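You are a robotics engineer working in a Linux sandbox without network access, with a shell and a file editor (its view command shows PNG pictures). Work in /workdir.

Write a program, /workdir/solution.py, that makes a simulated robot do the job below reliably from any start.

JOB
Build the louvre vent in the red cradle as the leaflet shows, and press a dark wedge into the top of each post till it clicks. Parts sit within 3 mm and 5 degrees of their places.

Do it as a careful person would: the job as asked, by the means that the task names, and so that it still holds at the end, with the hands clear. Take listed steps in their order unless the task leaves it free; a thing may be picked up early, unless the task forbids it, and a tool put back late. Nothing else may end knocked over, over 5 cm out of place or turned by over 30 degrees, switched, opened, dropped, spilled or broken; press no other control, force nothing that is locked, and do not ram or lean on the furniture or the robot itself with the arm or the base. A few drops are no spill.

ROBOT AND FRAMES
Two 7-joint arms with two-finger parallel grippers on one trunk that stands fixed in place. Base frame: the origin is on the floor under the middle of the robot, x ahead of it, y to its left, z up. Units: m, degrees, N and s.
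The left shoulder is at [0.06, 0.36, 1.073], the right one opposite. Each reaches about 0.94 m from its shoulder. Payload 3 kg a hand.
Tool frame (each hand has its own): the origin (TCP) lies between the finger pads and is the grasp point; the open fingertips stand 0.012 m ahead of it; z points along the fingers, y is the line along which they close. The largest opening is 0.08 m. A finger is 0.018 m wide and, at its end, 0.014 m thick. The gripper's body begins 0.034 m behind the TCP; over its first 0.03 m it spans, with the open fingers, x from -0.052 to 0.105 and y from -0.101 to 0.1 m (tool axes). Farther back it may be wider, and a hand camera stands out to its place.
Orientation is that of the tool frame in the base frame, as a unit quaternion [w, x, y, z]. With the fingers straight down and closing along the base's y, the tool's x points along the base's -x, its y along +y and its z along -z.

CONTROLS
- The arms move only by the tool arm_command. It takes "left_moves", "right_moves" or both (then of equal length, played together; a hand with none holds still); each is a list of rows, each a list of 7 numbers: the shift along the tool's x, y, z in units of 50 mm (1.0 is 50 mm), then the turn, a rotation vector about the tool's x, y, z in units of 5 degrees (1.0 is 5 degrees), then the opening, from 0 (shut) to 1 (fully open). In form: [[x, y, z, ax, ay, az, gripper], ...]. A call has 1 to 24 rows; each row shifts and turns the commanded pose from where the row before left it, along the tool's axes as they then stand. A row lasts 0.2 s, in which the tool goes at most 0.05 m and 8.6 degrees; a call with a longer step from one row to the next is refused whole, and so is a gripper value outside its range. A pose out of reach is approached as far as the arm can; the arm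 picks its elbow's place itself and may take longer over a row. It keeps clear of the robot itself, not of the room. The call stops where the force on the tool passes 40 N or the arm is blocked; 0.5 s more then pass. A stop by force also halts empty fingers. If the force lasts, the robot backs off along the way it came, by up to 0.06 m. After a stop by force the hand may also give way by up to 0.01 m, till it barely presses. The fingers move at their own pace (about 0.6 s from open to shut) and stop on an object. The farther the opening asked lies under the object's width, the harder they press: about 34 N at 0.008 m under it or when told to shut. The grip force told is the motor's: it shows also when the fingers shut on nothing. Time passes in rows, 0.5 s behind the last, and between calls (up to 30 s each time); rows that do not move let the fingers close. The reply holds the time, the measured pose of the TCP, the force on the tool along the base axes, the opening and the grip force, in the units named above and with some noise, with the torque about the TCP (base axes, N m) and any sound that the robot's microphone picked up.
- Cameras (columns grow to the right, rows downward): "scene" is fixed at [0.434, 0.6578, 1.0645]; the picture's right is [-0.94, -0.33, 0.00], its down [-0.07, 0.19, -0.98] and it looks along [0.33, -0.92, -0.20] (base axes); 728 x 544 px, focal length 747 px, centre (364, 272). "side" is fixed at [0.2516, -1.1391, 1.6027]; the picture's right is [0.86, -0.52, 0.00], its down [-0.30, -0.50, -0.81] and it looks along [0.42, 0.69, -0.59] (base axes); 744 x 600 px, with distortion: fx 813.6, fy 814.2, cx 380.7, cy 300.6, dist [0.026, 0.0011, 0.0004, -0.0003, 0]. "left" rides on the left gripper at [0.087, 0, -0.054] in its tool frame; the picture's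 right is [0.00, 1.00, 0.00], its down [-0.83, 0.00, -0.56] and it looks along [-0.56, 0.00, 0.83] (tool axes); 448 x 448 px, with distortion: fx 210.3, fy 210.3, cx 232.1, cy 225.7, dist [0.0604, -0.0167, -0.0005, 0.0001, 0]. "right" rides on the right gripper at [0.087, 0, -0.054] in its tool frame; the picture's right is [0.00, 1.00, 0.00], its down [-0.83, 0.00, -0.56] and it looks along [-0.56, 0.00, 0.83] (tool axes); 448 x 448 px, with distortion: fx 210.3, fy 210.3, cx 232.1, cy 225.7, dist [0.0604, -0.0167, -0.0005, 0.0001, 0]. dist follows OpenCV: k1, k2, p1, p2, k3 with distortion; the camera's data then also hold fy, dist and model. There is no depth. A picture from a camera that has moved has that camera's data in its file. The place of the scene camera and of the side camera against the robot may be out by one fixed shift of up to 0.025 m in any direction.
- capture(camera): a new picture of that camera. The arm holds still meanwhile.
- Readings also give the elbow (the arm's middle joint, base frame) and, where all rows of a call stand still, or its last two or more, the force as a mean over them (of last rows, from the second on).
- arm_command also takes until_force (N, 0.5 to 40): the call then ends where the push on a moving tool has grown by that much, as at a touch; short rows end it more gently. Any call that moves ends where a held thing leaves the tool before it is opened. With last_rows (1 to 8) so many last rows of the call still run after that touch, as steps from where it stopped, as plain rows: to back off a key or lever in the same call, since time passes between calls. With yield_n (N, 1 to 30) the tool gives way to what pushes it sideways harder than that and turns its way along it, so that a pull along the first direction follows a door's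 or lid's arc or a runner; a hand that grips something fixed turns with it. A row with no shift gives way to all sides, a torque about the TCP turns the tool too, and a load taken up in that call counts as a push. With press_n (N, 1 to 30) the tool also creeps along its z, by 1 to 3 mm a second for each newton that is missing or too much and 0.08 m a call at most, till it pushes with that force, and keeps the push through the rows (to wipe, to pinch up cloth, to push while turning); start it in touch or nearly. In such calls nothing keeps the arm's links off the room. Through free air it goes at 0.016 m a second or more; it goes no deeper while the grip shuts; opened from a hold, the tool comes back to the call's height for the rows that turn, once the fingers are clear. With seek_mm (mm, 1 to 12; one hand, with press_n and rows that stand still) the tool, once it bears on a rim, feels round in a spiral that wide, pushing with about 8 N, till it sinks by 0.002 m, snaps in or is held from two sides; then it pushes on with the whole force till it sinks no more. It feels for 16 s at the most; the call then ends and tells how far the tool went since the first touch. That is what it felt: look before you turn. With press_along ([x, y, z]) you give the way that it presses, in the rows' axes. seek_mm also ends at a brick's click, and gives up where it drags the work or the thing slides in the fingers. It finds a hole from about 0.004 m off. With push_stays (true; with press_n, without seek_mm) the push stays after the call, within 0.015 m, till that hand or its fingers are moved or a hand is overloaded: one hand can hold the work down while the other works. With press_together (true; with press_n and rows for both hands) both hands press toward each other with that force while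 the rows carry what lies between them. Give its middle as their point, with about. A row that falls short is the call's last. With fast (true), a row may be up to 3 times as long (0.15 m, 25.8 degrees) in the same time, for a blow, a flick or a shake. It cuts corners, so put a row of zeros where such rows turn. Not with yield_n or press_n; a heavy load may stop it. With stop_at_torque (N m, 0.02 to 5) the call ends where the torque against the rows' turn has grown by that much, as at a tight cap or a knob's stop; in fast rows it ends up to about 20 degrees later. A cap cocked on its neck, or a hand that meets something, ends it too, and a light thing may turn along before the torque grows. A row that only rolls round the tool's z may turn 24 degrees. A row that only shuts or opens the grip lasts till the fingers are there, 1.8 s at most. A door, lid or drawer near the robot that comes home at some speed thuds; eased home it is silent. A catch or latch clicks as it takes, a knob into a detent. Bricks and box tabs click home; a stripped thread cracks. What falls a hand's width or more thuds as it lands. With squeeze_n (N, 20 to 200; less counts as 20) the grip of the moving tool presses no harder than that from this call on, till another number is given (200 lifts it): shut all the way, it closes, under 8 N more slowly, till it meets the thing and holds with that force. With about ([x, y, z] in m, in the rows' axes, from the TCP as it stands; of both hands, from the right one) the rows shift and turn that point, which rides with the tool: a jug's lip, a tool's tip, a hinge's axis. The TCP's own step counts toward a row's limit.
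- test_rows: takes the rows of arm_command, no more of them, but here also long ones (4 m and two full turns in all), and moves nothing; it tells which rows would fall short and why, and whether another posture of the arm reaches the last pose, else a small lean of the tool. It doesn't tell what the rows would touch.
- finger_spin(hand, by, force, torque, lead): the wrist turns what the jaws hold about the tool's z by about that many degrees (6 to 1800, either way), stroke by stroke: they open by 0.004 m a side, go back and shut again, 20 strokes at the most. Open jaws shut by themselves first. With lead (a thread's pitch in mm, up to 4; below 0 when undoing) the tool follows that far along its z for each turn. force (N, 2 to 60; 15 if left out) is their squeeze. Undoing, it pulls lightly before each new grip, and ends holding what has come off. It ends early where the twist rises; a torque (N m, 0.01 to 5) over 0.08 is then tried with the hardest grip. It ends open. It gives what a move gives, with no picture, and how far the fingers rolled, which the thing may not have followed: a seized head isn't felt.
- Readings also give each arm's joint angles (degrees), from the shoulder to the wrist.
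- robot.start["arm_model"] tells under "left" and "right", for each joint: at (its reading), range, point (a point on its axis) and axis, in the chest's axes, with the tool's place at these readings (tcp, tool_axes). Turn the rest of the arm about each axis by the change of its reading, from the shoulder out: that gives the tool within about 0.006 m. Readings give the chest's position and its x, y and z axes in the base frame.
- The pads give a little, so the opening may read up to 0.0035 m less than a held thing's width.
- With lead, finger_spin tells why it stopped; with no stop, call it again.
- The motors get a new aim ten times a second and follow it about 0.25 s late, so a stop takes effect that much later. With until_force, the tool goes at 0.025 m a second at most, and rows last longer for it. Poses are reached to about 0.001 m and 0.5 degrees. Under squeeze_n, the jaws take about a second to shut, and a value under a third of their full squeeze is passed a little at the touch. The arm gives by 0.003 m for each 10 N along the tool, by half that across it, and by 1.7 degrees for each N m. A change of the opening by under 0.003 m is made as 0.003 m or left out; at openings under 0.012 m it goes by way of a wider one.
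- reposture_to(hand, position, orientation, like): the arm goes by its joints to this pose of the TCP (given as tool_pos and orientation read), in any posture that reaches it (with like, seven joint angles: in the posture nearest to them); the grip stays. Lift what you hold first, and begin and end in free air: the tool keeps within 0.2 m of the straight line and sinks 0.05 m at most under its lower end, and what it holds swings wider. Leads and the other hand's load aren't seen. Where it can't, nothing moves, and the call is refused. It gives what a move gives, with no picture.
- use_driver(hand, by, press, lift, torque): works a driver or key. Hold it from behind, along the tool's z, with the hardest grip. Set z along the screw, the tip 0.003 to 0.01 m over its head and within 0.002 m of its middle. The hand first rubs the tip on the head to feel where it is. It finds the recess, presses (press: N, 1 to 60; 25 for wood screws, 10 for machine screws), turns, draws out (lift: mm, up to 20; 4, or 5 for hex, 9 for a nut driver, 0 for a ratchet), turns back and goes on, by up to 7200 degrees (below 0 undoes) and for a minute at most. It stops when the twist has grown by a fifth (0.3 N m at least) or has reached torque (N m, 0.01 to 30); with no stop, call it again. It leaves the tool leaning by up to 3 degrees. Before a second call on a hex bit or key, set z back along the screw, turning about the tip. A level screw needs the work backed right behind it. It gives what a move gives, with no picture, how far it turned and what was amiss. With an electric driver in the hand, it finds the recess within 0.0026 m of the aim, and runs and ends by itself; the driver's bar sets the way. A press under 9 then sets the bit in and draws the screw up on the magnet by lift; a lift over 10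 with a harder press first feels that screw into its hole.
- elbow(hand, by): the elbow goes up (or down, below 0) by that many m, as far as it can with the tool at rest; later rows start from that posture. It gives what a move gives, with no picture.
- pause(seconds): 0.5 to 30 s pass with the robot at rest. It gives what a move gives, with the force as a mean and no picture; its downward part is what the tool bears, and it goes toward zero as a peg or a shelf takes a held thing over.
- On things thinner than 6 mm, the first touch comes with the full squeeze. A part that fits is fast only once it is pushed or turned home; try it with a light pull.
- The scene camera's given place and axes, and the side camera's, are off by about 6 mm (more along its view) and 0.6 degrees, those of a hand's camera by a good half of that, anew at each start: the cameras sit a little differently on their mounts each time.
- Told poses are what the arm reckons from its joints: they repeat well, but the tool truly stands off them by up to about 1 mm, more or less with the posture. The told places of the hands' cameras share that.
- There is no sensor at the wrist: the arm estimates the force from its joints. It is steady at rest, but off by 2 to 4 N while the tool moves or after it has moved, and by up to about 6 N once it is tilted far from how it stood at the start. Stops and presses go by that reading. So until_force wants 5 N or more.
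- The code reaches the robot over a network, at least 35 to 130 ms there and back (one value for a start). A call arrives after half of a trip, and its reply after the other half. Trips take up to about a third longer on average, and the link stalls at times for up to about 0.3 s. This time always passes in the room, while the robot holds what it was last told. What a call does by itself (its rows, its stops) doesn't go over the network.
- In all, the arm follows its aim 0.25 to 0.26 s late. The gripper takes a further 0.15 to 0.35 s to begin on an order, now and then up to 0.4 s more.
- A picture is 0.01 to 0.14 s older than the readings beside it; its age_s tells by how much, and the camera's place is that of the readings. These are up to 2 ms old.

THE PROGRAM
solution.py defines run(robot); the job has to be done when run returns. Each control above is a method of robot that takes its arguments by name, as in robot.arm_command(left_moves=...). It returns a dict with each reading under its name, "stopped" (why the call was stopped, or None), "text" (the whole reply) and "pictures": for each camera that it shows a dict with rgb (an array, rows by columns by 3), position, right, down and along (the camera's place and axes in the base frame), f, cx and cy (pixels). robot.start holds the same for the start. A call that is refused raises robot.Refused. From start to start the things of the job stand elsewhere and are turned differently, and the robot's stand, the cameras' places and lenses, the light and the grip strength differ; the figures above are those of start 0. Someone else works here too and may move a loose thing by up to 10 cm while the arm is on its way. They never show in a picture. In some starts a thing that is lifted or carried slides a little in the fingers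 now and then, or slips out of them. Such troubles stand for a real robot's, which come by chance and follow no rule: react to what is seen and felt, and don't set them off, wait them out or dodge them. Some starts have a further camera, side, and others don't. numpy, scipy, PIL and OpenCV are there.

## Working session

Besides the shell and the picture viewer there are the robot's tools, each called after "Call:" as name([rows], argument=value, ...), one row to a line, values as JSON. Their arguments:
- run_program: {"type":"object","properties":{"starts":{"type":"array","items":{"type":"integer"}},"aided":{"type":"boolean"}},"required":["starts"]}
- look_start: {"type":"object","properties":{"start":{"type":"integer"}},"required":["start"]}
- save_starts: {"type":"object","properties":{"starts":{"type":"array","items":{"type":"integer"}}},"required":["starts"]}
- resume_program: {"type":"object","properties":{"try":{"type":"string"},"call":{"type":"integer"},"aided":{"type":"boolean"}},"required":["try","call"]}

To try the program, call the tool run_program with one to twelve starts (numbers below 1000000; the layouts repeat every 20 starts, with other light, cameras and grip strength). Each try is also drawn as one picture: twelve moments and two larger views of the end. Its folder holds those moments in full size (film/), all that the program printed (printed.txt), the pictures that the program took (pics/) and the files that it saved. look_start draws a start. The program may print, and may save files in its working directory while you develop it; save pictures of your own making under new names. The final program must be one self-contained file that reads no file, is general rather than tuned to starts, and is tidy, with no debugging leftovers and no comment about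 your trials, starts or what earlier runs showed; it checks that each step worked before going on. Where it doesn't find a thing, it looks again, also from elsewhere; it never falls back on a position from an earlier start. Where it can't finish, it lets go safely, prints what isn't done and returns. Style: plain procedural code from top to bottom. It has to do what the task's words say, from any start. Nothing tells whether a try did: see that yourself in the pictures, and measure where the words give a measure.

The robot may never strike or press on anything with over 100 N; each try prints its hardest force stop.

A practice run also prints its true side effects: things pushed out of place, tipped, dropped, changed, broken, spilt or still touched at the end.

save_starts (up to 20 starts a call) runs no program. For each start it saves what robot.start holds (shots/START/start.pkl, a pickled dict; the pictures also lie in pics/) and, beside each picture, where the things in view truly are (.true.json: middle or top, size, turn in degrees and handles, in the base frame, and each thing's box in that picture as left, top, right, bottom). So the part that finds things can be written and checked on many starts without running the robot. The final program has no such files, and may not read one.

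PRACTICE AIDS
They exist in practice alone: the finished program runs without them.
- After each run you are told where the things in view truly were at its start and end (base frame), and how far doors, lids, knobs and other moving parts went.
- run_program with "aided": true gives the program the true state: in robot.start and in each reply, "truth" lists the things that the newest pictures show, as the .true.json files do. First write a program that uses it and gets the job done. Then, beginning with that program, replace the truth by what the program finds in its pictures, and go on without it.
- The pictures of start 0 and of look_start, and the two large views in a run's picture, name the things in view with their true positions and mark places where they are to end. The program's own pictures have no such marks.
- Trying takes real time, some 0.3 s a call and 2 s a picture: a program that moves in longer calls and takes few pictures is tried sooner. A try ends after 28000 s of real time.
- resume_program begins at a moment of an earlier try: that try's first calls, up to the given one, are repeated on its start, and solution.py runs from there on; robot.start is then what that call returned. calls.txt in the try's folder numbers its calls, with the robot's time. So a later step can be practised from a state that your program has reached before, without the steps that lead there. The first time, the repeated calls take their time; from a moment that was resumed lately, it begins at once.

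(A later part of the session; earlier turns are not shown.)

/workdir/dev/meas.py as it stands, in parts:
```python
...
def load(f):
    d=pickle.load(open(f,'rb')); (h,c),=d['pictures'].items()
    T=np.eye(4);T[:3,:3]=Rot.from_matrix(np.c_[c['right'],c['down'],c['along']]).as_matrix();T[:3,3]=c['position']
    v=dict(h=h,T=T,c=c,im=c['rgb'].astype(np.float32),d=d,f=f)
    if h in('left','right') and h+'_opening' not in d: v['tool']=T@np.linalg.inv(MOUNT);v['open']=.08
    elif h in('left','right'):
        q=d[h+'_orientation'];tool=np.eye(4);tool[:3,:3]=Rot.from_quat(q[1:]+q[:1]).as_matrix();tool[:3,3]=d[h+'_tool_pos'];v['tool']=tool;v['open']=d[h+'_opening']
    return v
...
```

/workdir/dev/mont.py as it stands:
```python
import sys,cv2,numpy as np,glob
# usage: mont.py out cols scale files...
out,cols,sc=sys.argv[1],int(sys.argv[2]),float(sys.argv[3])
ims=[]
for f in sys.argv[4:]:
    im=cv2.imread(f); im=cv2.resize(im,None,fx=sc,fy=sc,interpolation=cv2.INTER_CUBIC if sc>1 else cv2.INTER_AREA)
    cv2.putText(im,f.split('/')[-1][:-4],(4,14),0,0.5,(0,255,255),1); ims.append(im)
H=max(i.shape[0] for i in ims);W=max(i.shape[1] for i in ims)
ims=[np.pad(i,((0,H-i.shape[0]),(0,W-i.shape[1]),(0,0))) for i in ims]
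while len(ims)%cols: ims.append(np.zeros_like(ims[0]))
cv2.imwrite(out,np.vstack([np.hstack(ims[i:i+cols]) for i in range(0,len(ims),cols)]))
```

View /tmp/a.png

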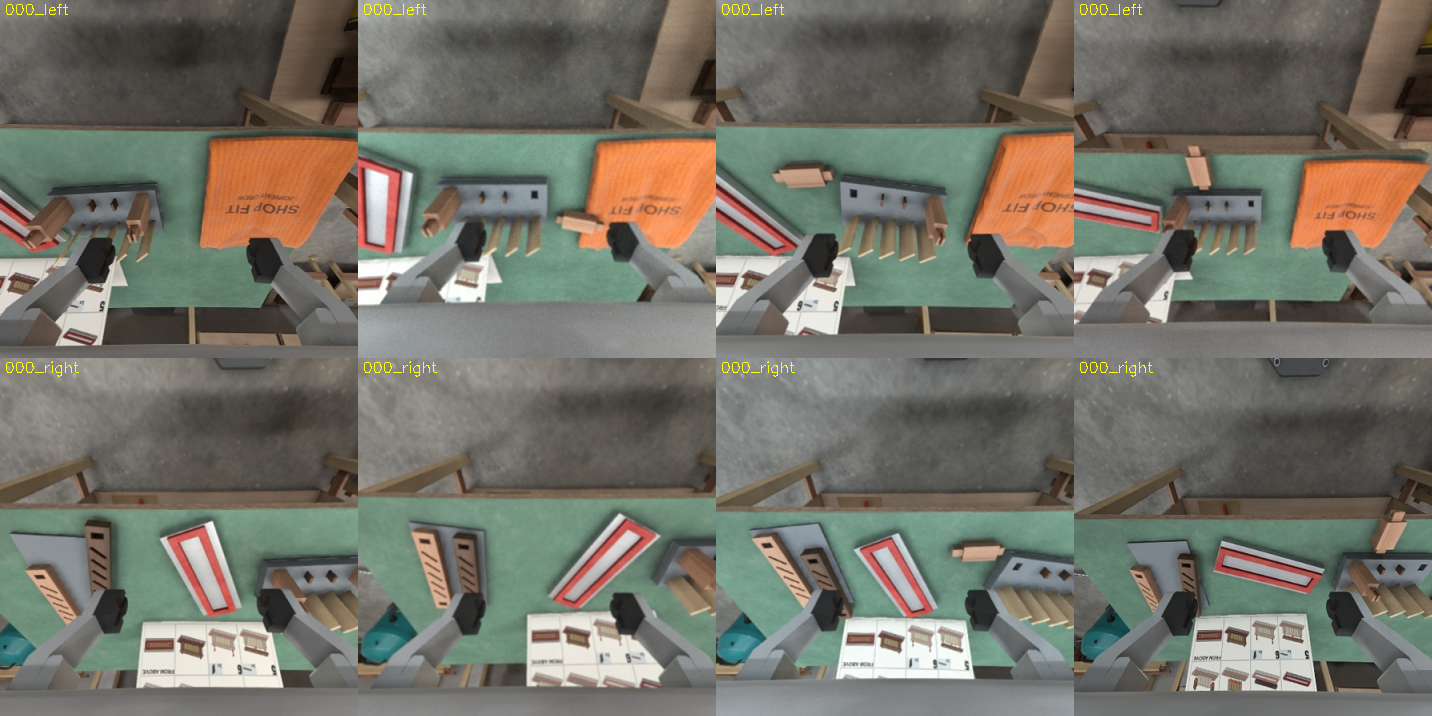

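```bash
cd /workdir; ls runs/004_start1/pics | head -80; python3 dev/mont.py /tmp/b.png 4 0.9 $(ls runs/004_start1/pics/*right.png | sed -n '2,4p;6,7p;11p;15p;18,19p;22,24p')
```

```text
000_left.json
000_left.png
000_right.json
000_right.png
000_scene.json
000_scene.png
000_side.json
000_side.png
031_right.json
031_right.png
039_right.json
039_right.png
043_right.json
043_right.png
046_right.json
046_right.png
058_right.json
058_right.png
066_right.json
066_right.png
071_right.json
071_right.png
074_right.json
074_right.png
086_right.json
086_right.png
095_right.json
095_right.png
099_right.json
099_right.png
102_right.json
102_right.png
120_right.json
120_right.png
128_right.json
128_right.png
132_right.json
132_right.png
135_right.json
135_right.png
142_right.json
142_right.png
146_right.json
146_right.png
149_right.json
149_right.png
155_scene.json
155_scene.png
157_scene.json
157_scene.png
162_right.json
162_right.png
164_right.json
164_right.png
168_right.json
168_right.png
192_right.json
192_right.png
196_right.json
196_right.png
```

View /tmp/b.png

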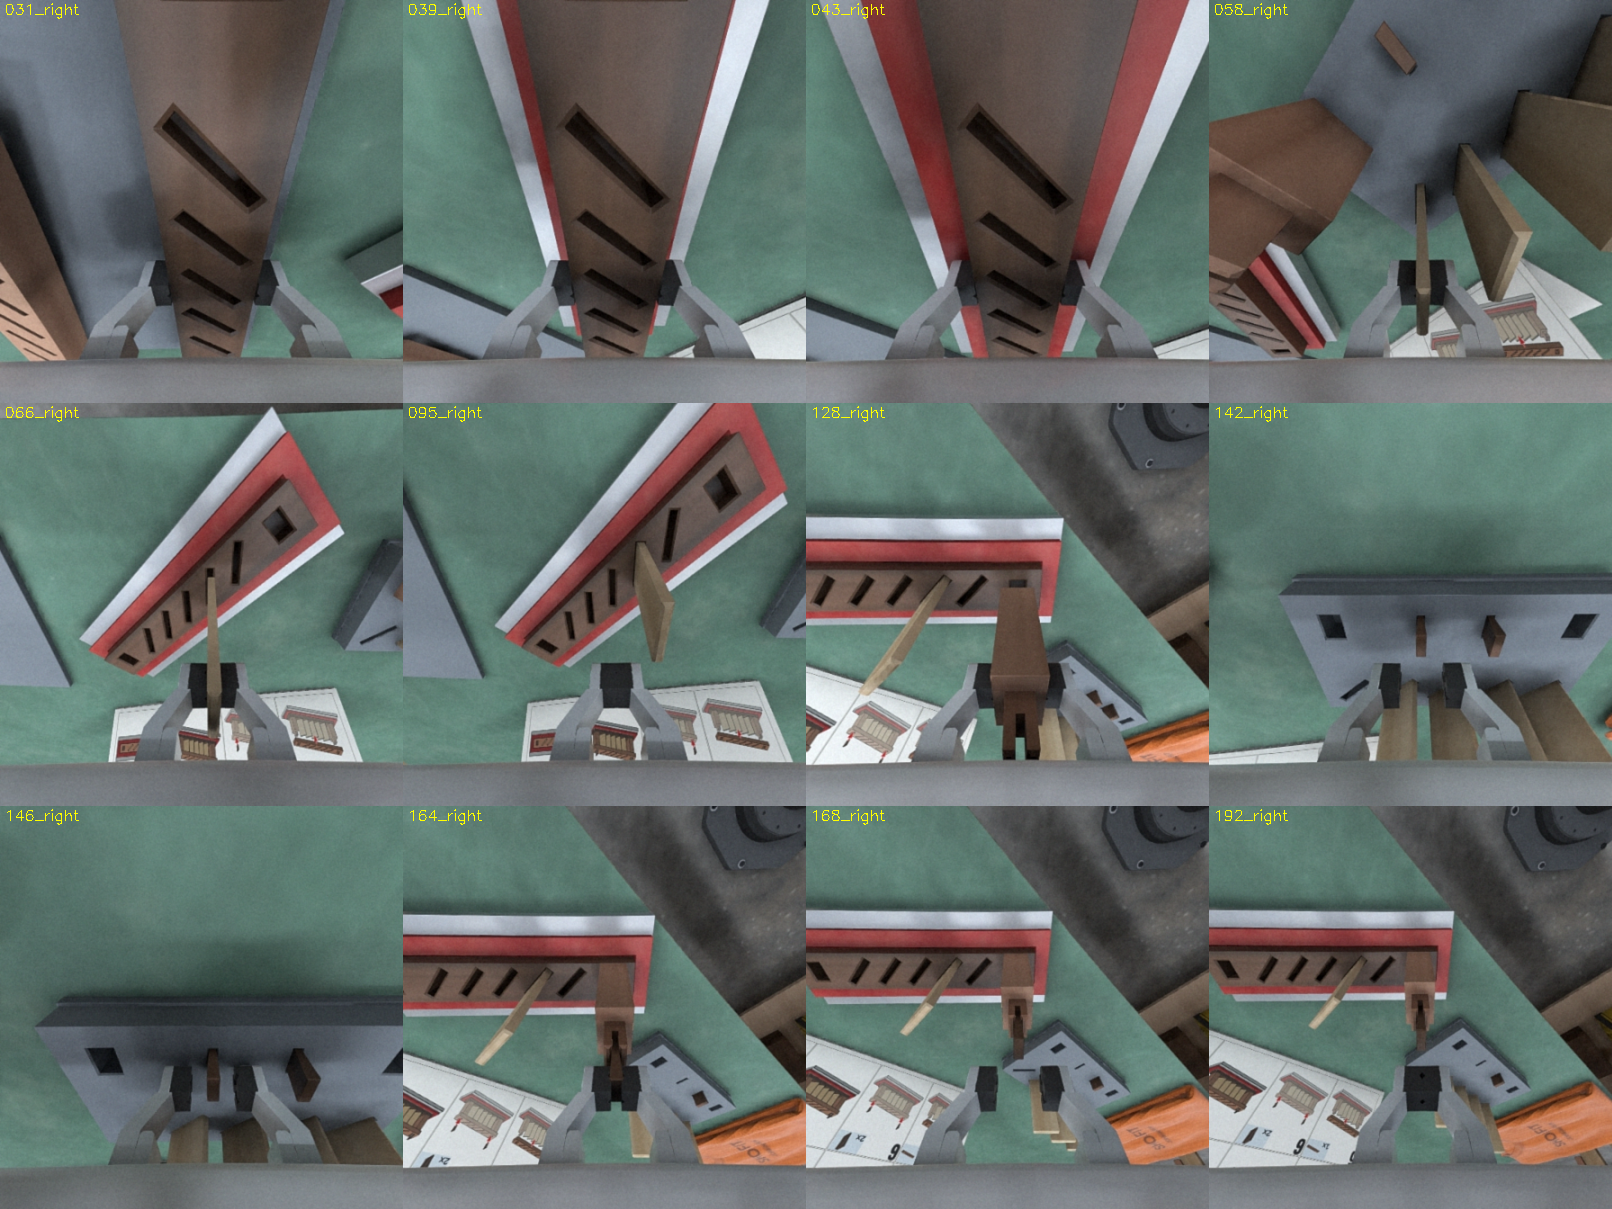

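Call:
save_starts(starts=[100,101,102,103,104,105,106,107,108,109,110,111,112,113,114,115,116,117,118,119])

```text
shots/100: start.pkl, pics/000_scene.true.json, pics/000_right.true.json, pics/000_left.true.json, pics/000_side.true.json
shots/101: start.pkl, pics/000_scene.true.json, pics/000_right.true.json, pics/000_left.true.json, pics/000_side.true.json
shots/102: start.pkl, pics/000_scene.true.json, pics/000_right.true.json, pics/000_left.true.json, pics/000_side.true.json
shots/103: start.pkl, pics/000_scene.true.json, pics/000_right.true.json, pics/000_left.true.json, pics/000_side.true.json
shots/104: start.pkl, pics/000_scene.true.json, pics/000_right.true.json, pics/000_left.true.json, pics/000_side.true.json
shots/105: start.pkl, pics/000_scene.true.json, pics/000_right.true.json, pics/000_left.true.json, pics/000_side.true.json
shots/106: start.pkl, pics/000_scene.true.json, pics/000_right.true.json, pics/000_left.true.json, pics/000_side.true.json
shots/107: start.pkl, pics/000_scene.true.json, pics/000_right.true.json, pics/000_left.true.json, pics/000_side.true.json
shots/108: start.pkl, pics/000_scene.true.json, pics/000_right.true.json, pics/000_left.true.json, pics/000_side.true.json
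shots/109: start.pkl, pics/000_scene.true.json, pics/000_right.true.json, pics/000_left.true.json, pics/000_side.true.json
shots/110: start.pkl, pics/000_scene.true.json, pics/000_right.true.json, pics/000_left.true.json, pics/000_side.true.json
shots/111: start.pkl, pics/000_scene.true.json, pics/000_right.true.json, pics/000_left.true.json, pics/000_side.true.json
shots/112: start.pkl, pics/000_scene.true.json, pics/000_right.true.json, pics/000_left.true.json, pics/000_side.true.json
shots/113: start.pkl, pics/000_scene.true.json, pics/000_right.true.json, pics/000_left.true.json, pics/000_side.true.json
shots/114: start.pkl, pics/000_scene.true.json, pics/000_right.true.json, pics/000_left.true.json, pics/000_side.true.json
shots/115: start.pkl, pics/000_scene.true.json, pics/000_right.true.json, pics/000_left.true.json, pics/000_side.true.json
shots/116: start.pkl, pics/000_scene.true.json, pics/000_right.true.json, pics/000_left.true.json, pics/000_side.true.json
shots/117: start.pkl, pics/000_scene.true.json, pics/000_right.true.json, pics/000_left.true.json, pics/000_side.true.json
shots/118: start.pkl, pics/000_scene.true.json, pics/000_right.true.json, pics/000_left.true.json, pics/000_side.true.json
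shots/119: start.pkl, pics/000_scene.true.json, pics/000_right.true.json, pics/000_left.true.json, pics/000_side.true.json
```

```bash
cd /workdir; cat > dev/k1.py <<'E'
import pickle,numpy as np
from scipy.spatial.transform import Rotation as Rot
from scipy.optimize import least_squares
s=pickle.load(open('shots/0/start.pkl','rb'))
def rv(v): return Rot.from_rotvec(v).as_matrix()
def fk(h,q):
    m=s['arm_model'][h];T=np.eye(4);pts=[]
    for a,p,d in zip(m['axis'],m['point'],np.radians(q-np.array(m['at']))):
        pts.append(T[:3,:3]@p+T[:3,3]);a=np.array(a)/np.linalg.norm(a);R=rv(a*d);M=np.eye(4);M[:3,:3]=R;M[:3,3]=p-R@p;T=T@M
    E=np.eye(4);E[:3,:3]=np.array(m['tool_axes']).T;E[:3,3]=m['tcp'];T=T@E;T[2,3]+=1.073
    return T,np.array(pts)+[0,0,1.073]
def closed(h,T):
    S=np.array([.06,.36 if h=='left' else -.36,1.073]);z=T[:3,2];d=T[:3,3]-.207*z-S
    u=d-z*(d@z);u/=np.linalg.norm(u)
    for _ in range(2):
        w=d-.088*u;L=np.linalg.norm(w);n=w/L
        a=np.arccos(np.clip((L*L+.3928**2-.3266**2)/(2*L*.3928),-1,1))+np.radians(12.1)
        up=np.array([0,0,1])-n*n[2];up/=np.linalg.norm(up);f=n*np.cos(a)-up*np.sin(a)
        u=f-z*(f@z);u/=np.linalg.norm(u)
    return np.linalg.norm(d-.088*u),np.degrees(np.arccos(f@z)),np.degrees(np.arctan2(u@T[:3,1],-u@T[:3,0]))
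rng=np.random.default_rng(0)
for h in('left','right'):
    for i in range(10):
        q=np.array([rng.uniform(-30,40),rng.uniform(10,70),0,rng.uniform(35,110),rng.uniform(-60,60),rng.uniform(25,110),rng.uniform(-170,110)])
        T,p=fk(h,q);print(h,q.round(0),'L %.3f'%np.linalg.norm(p[4]-p[0]),np.round(closed(h,T),3),T[:3,3].round(2))
E
python3 dev/k1.py; cat dev/m3.py | head -60
```

```text
left [ 15.  26.   0.  38. -58.  94.  86.] L 0.716 [  0.715  94.646 -84.268] [0.72 0.37 1.49]
left [  12.   54.    0.   76.   52.   94. -169.] L 0.655 [  0.654  94.689 168.343] [0.63 0.06 0.87]
left [ 30.  12.   0.  90. -39.  98. -18.] L 0.614 [ 0.614 98.574 19.29 ] [0.61 0.2  1.19]
left [ -9.  35.   0.  37. -45.  82.  11.] L 0.716 [  0.716  82.479 -10.426] [0.77 0.61 1.38]
left [ 13.  33.   0. 110.  58.  83.  12.] L 0.540 [  0.539  83.653 -13.371] [0.53 0.08 0.88]
left [ 18.  33.   0.  45.  27.  70. -83.] L 0.710 [ 0.71  69.804 82.823] [0.78 0.05 1.34]
left [  4.  63.   0. 105. -17.  74. -80.] L 0.559 [ 0.559 73.628 79.9  ] [0.41 0.39 0.61]
left [12. 30.  0. 64. 47. 44.  4.] L 0.681 [ 0.681 44.763 -6.13 ] [0.86 0.14 1.28]
left [ -24.   60.    0.   94.  -31.  100. -154.] L 0.600 [  0.6    99.7   153.883] [0.39 0.63 0.72]
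left [  -6.   19.    0.   69.   36.   45. -155.] L 0.672 [  0.671  44.871 154.274] [0.83 0.4  1.38]
right [-2. 22.  0. 42. 10. 50. 18.] L 0.713 [ 0.713 50.404 18.288] [ 0.79 -0.36  1.58]
right [-16.  67.   0.  62. -47.  78.  90.] L 0.685 [ 0.685 78.768 88.967] [ 0.69 -0.68  0.77]
right [  1.  67.   0.  72.  -9.  78. 109.] L 0.663 [  0.663  77.739 108.582] [ 0.64 -0.38  0.66]
right [36. 38.  0. 92. -0. 70. 50.] L 0.607 [ 0.607 70.003 50.016] [0.56 0.01 0.87]
right [-1. 54.  0. 88. 52. 35. 34.] L 0.619 [ 0.617 35.452 36.678] [ 0.78 -0.34  0.75]
right [ 35.  68.   0.  36.  44. 108.  98.] L 0.717 [  0.717 108.907  98.838] [0.54 0.16 0.94]
right [ -20.   68.    0.  102.   39.   66. -105.] L 0.572 [   0.572   66.034 -104.644] [ 0.45 -0.4   0.57]
right [26. 65.  0. 55.  5. 63. 91.] L 0.698 [ 0.698 62.639 90.711] [ 0.75 -0.01  0.8 ]
right [ -27.   54.    0.   81.  -57.   86. -166.] L 0.641 [   0.64    86.481 -166.517] [ 0.54 -0.8   0.83]
right [  23.   41.    0.  105.  -52.   97. -151.] L 0.561 [   0.56    96.903 -152.383] [ 0.57 -0.33  0.86]
from meas import *
import json
# nominal mount from settled pictures
Ms=[]
for f in sorted(glob.glob('../runs/004_start1/snap*.pkl')):
    v=load(f)
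    if 'tool' in v: Ms.append(np.linalg.inv(v['tool'])@v['T'])
Ms=np.array(Ms);print(np.median(Ms,0).round(5)[:3],Ms.std(0).round(5)[:3,3])
def pads(x,o):
    e=[]
    for s in(-1,1):
        f=lambda a,b:(np.array([a[0],s*(o+a[1]),a[2]]),np.array([b[0],s*(o+b[1]),b[2]]))
        e+=[f((.008,.0015,x['fz']),(.008,.0075,x['fz'])),f((.0088,x['fb'],-.005),(.0088,x['fb'],.007)),f((.0088,x['fo'],-.005),(.0088,x['fo'],.007)),f((-.0088,.001,x['fr']),(-.0088,.007,x['fr']))]
    e+=[(np.array([x['hx'],-.05,-.037]),np.array([x['hx'],.05,-.037]))]
    return e,[]
vs=[load(f) for f in sorted(glob.glob('../runs/004_start1/snap*right*.pkl')) if '_w' in f]
vs+=[load(f) for f in sorted(glob.glob('../runs/004_start1/snap*right*.pkl'))[-1:]]
x=dict(kL=.236,kW=.136,kH=.029,sl=.0415,sw=.0075,pl=.0155,pw=.0235,wl=.0055,ww_=.0215,dep=.0,wt=.0066,ww=.02,wH=.032)
sig={k:.002 for k in x}
for k in 'kL kW kH wH'.split(): sig[k]=.0001
add6(x,sig,'K',[.003,.003,.0005,0,0,.02]);add6(x,sig,'cam',[.004]*3+[.007]*3)
vs=vs[:3]
for i,v in enumerate(vs): v['i']=i
def scene(x,v):
    K=Tz((.722,.073,.74),-92)@p6(x,'K');z=.029-x['dep']
    e=ring(x['kL'],x['kW'],.029)+ring(x['sl'],x['sw'],z,(.088,.04),45)+ring(x['pl'],x['pw'],z,(.09,-.04))+ring(x['pl'],x['pw'],z,(-.09,-.04))+(ring(x['wl'],x['ww_'],z,(.025,-.04)) if v['i']==2 else [])
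    return v['T']@p6(x,'cam'),[(K,e,[box(.236,.136,0,.026)])]+[(K@Tz((i*.025,-.04,.017),0),*wedge(x)) for i in((-1,1) if v['i']<2 else (-1,))]
x,sd=fit(vs,x,sig,scene,Rs=(7,6,5,4,3,2,1.5,1.5));report(x,sd)
# fingers over the 40 start pictures
rows=[]
for s in range(20):
    st=pickle.load(open(f'../shots/{s}/start.pkl','rb'))
    for h in('left','right'):
        c=st['pictures'][h];rows.append(dict(h=h,T=MOUNT,c=c,im=c['rgb'].astype(np.float32),nof=True,i=len(rows)))
x=dict(fz=.0112,fb=.0088,fo=.014,fr=-.0065,hx=.02);sig={k:.001 for k in x}
for v in rows: add6(x,sig,f"V{v['i']}",[.002]*3+[.005]*3)
import meas
out=[]
for v in rows:
    x1=dict(fz=.0112,fb=.0088,fo=.014,fr=-.0065,hx=.02);s1={k:.0003 for k in x1};add6(x1,s1,'cam',[.002]*3+[.005]*3)
    import io,contextlib
    with contextlib.redirect_stdout(io.StringIO()):
        r,_=fit([v],x1,s1,lambda x,v:(MOUNT@p6(x,'cam'),[(np.eye(4),*pads(x,.04))]),Rs=(12,8,5,3,2,1.5))
    out.append([r[k]*1e3 for k in r])
out=np.array(out);print(list(r));print(np.median(out,0).round(2));print(out.std(0).round(2));print(out[:12].round(1))
```

```bash
cd /workdir; python3 - <<'E'
import pickle,numpy as np,cv2
ims=[]
for s,h in((100,'left'),(103,'right'),(107,'left')):
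    im=pickle.load(open(f'shots/{s}/start.pkl','rb'))['pictures'][h]['rgb'][...,::-1]
    ims.append(cv2.resize(im[270:448],None,fx=3,fy=3,interpolation=cv2.INTER_CUBIC))
cv2.imwrite('/tmp/a.png',np.vstack(ims[:2]))
E
```

```text
(no output)
```

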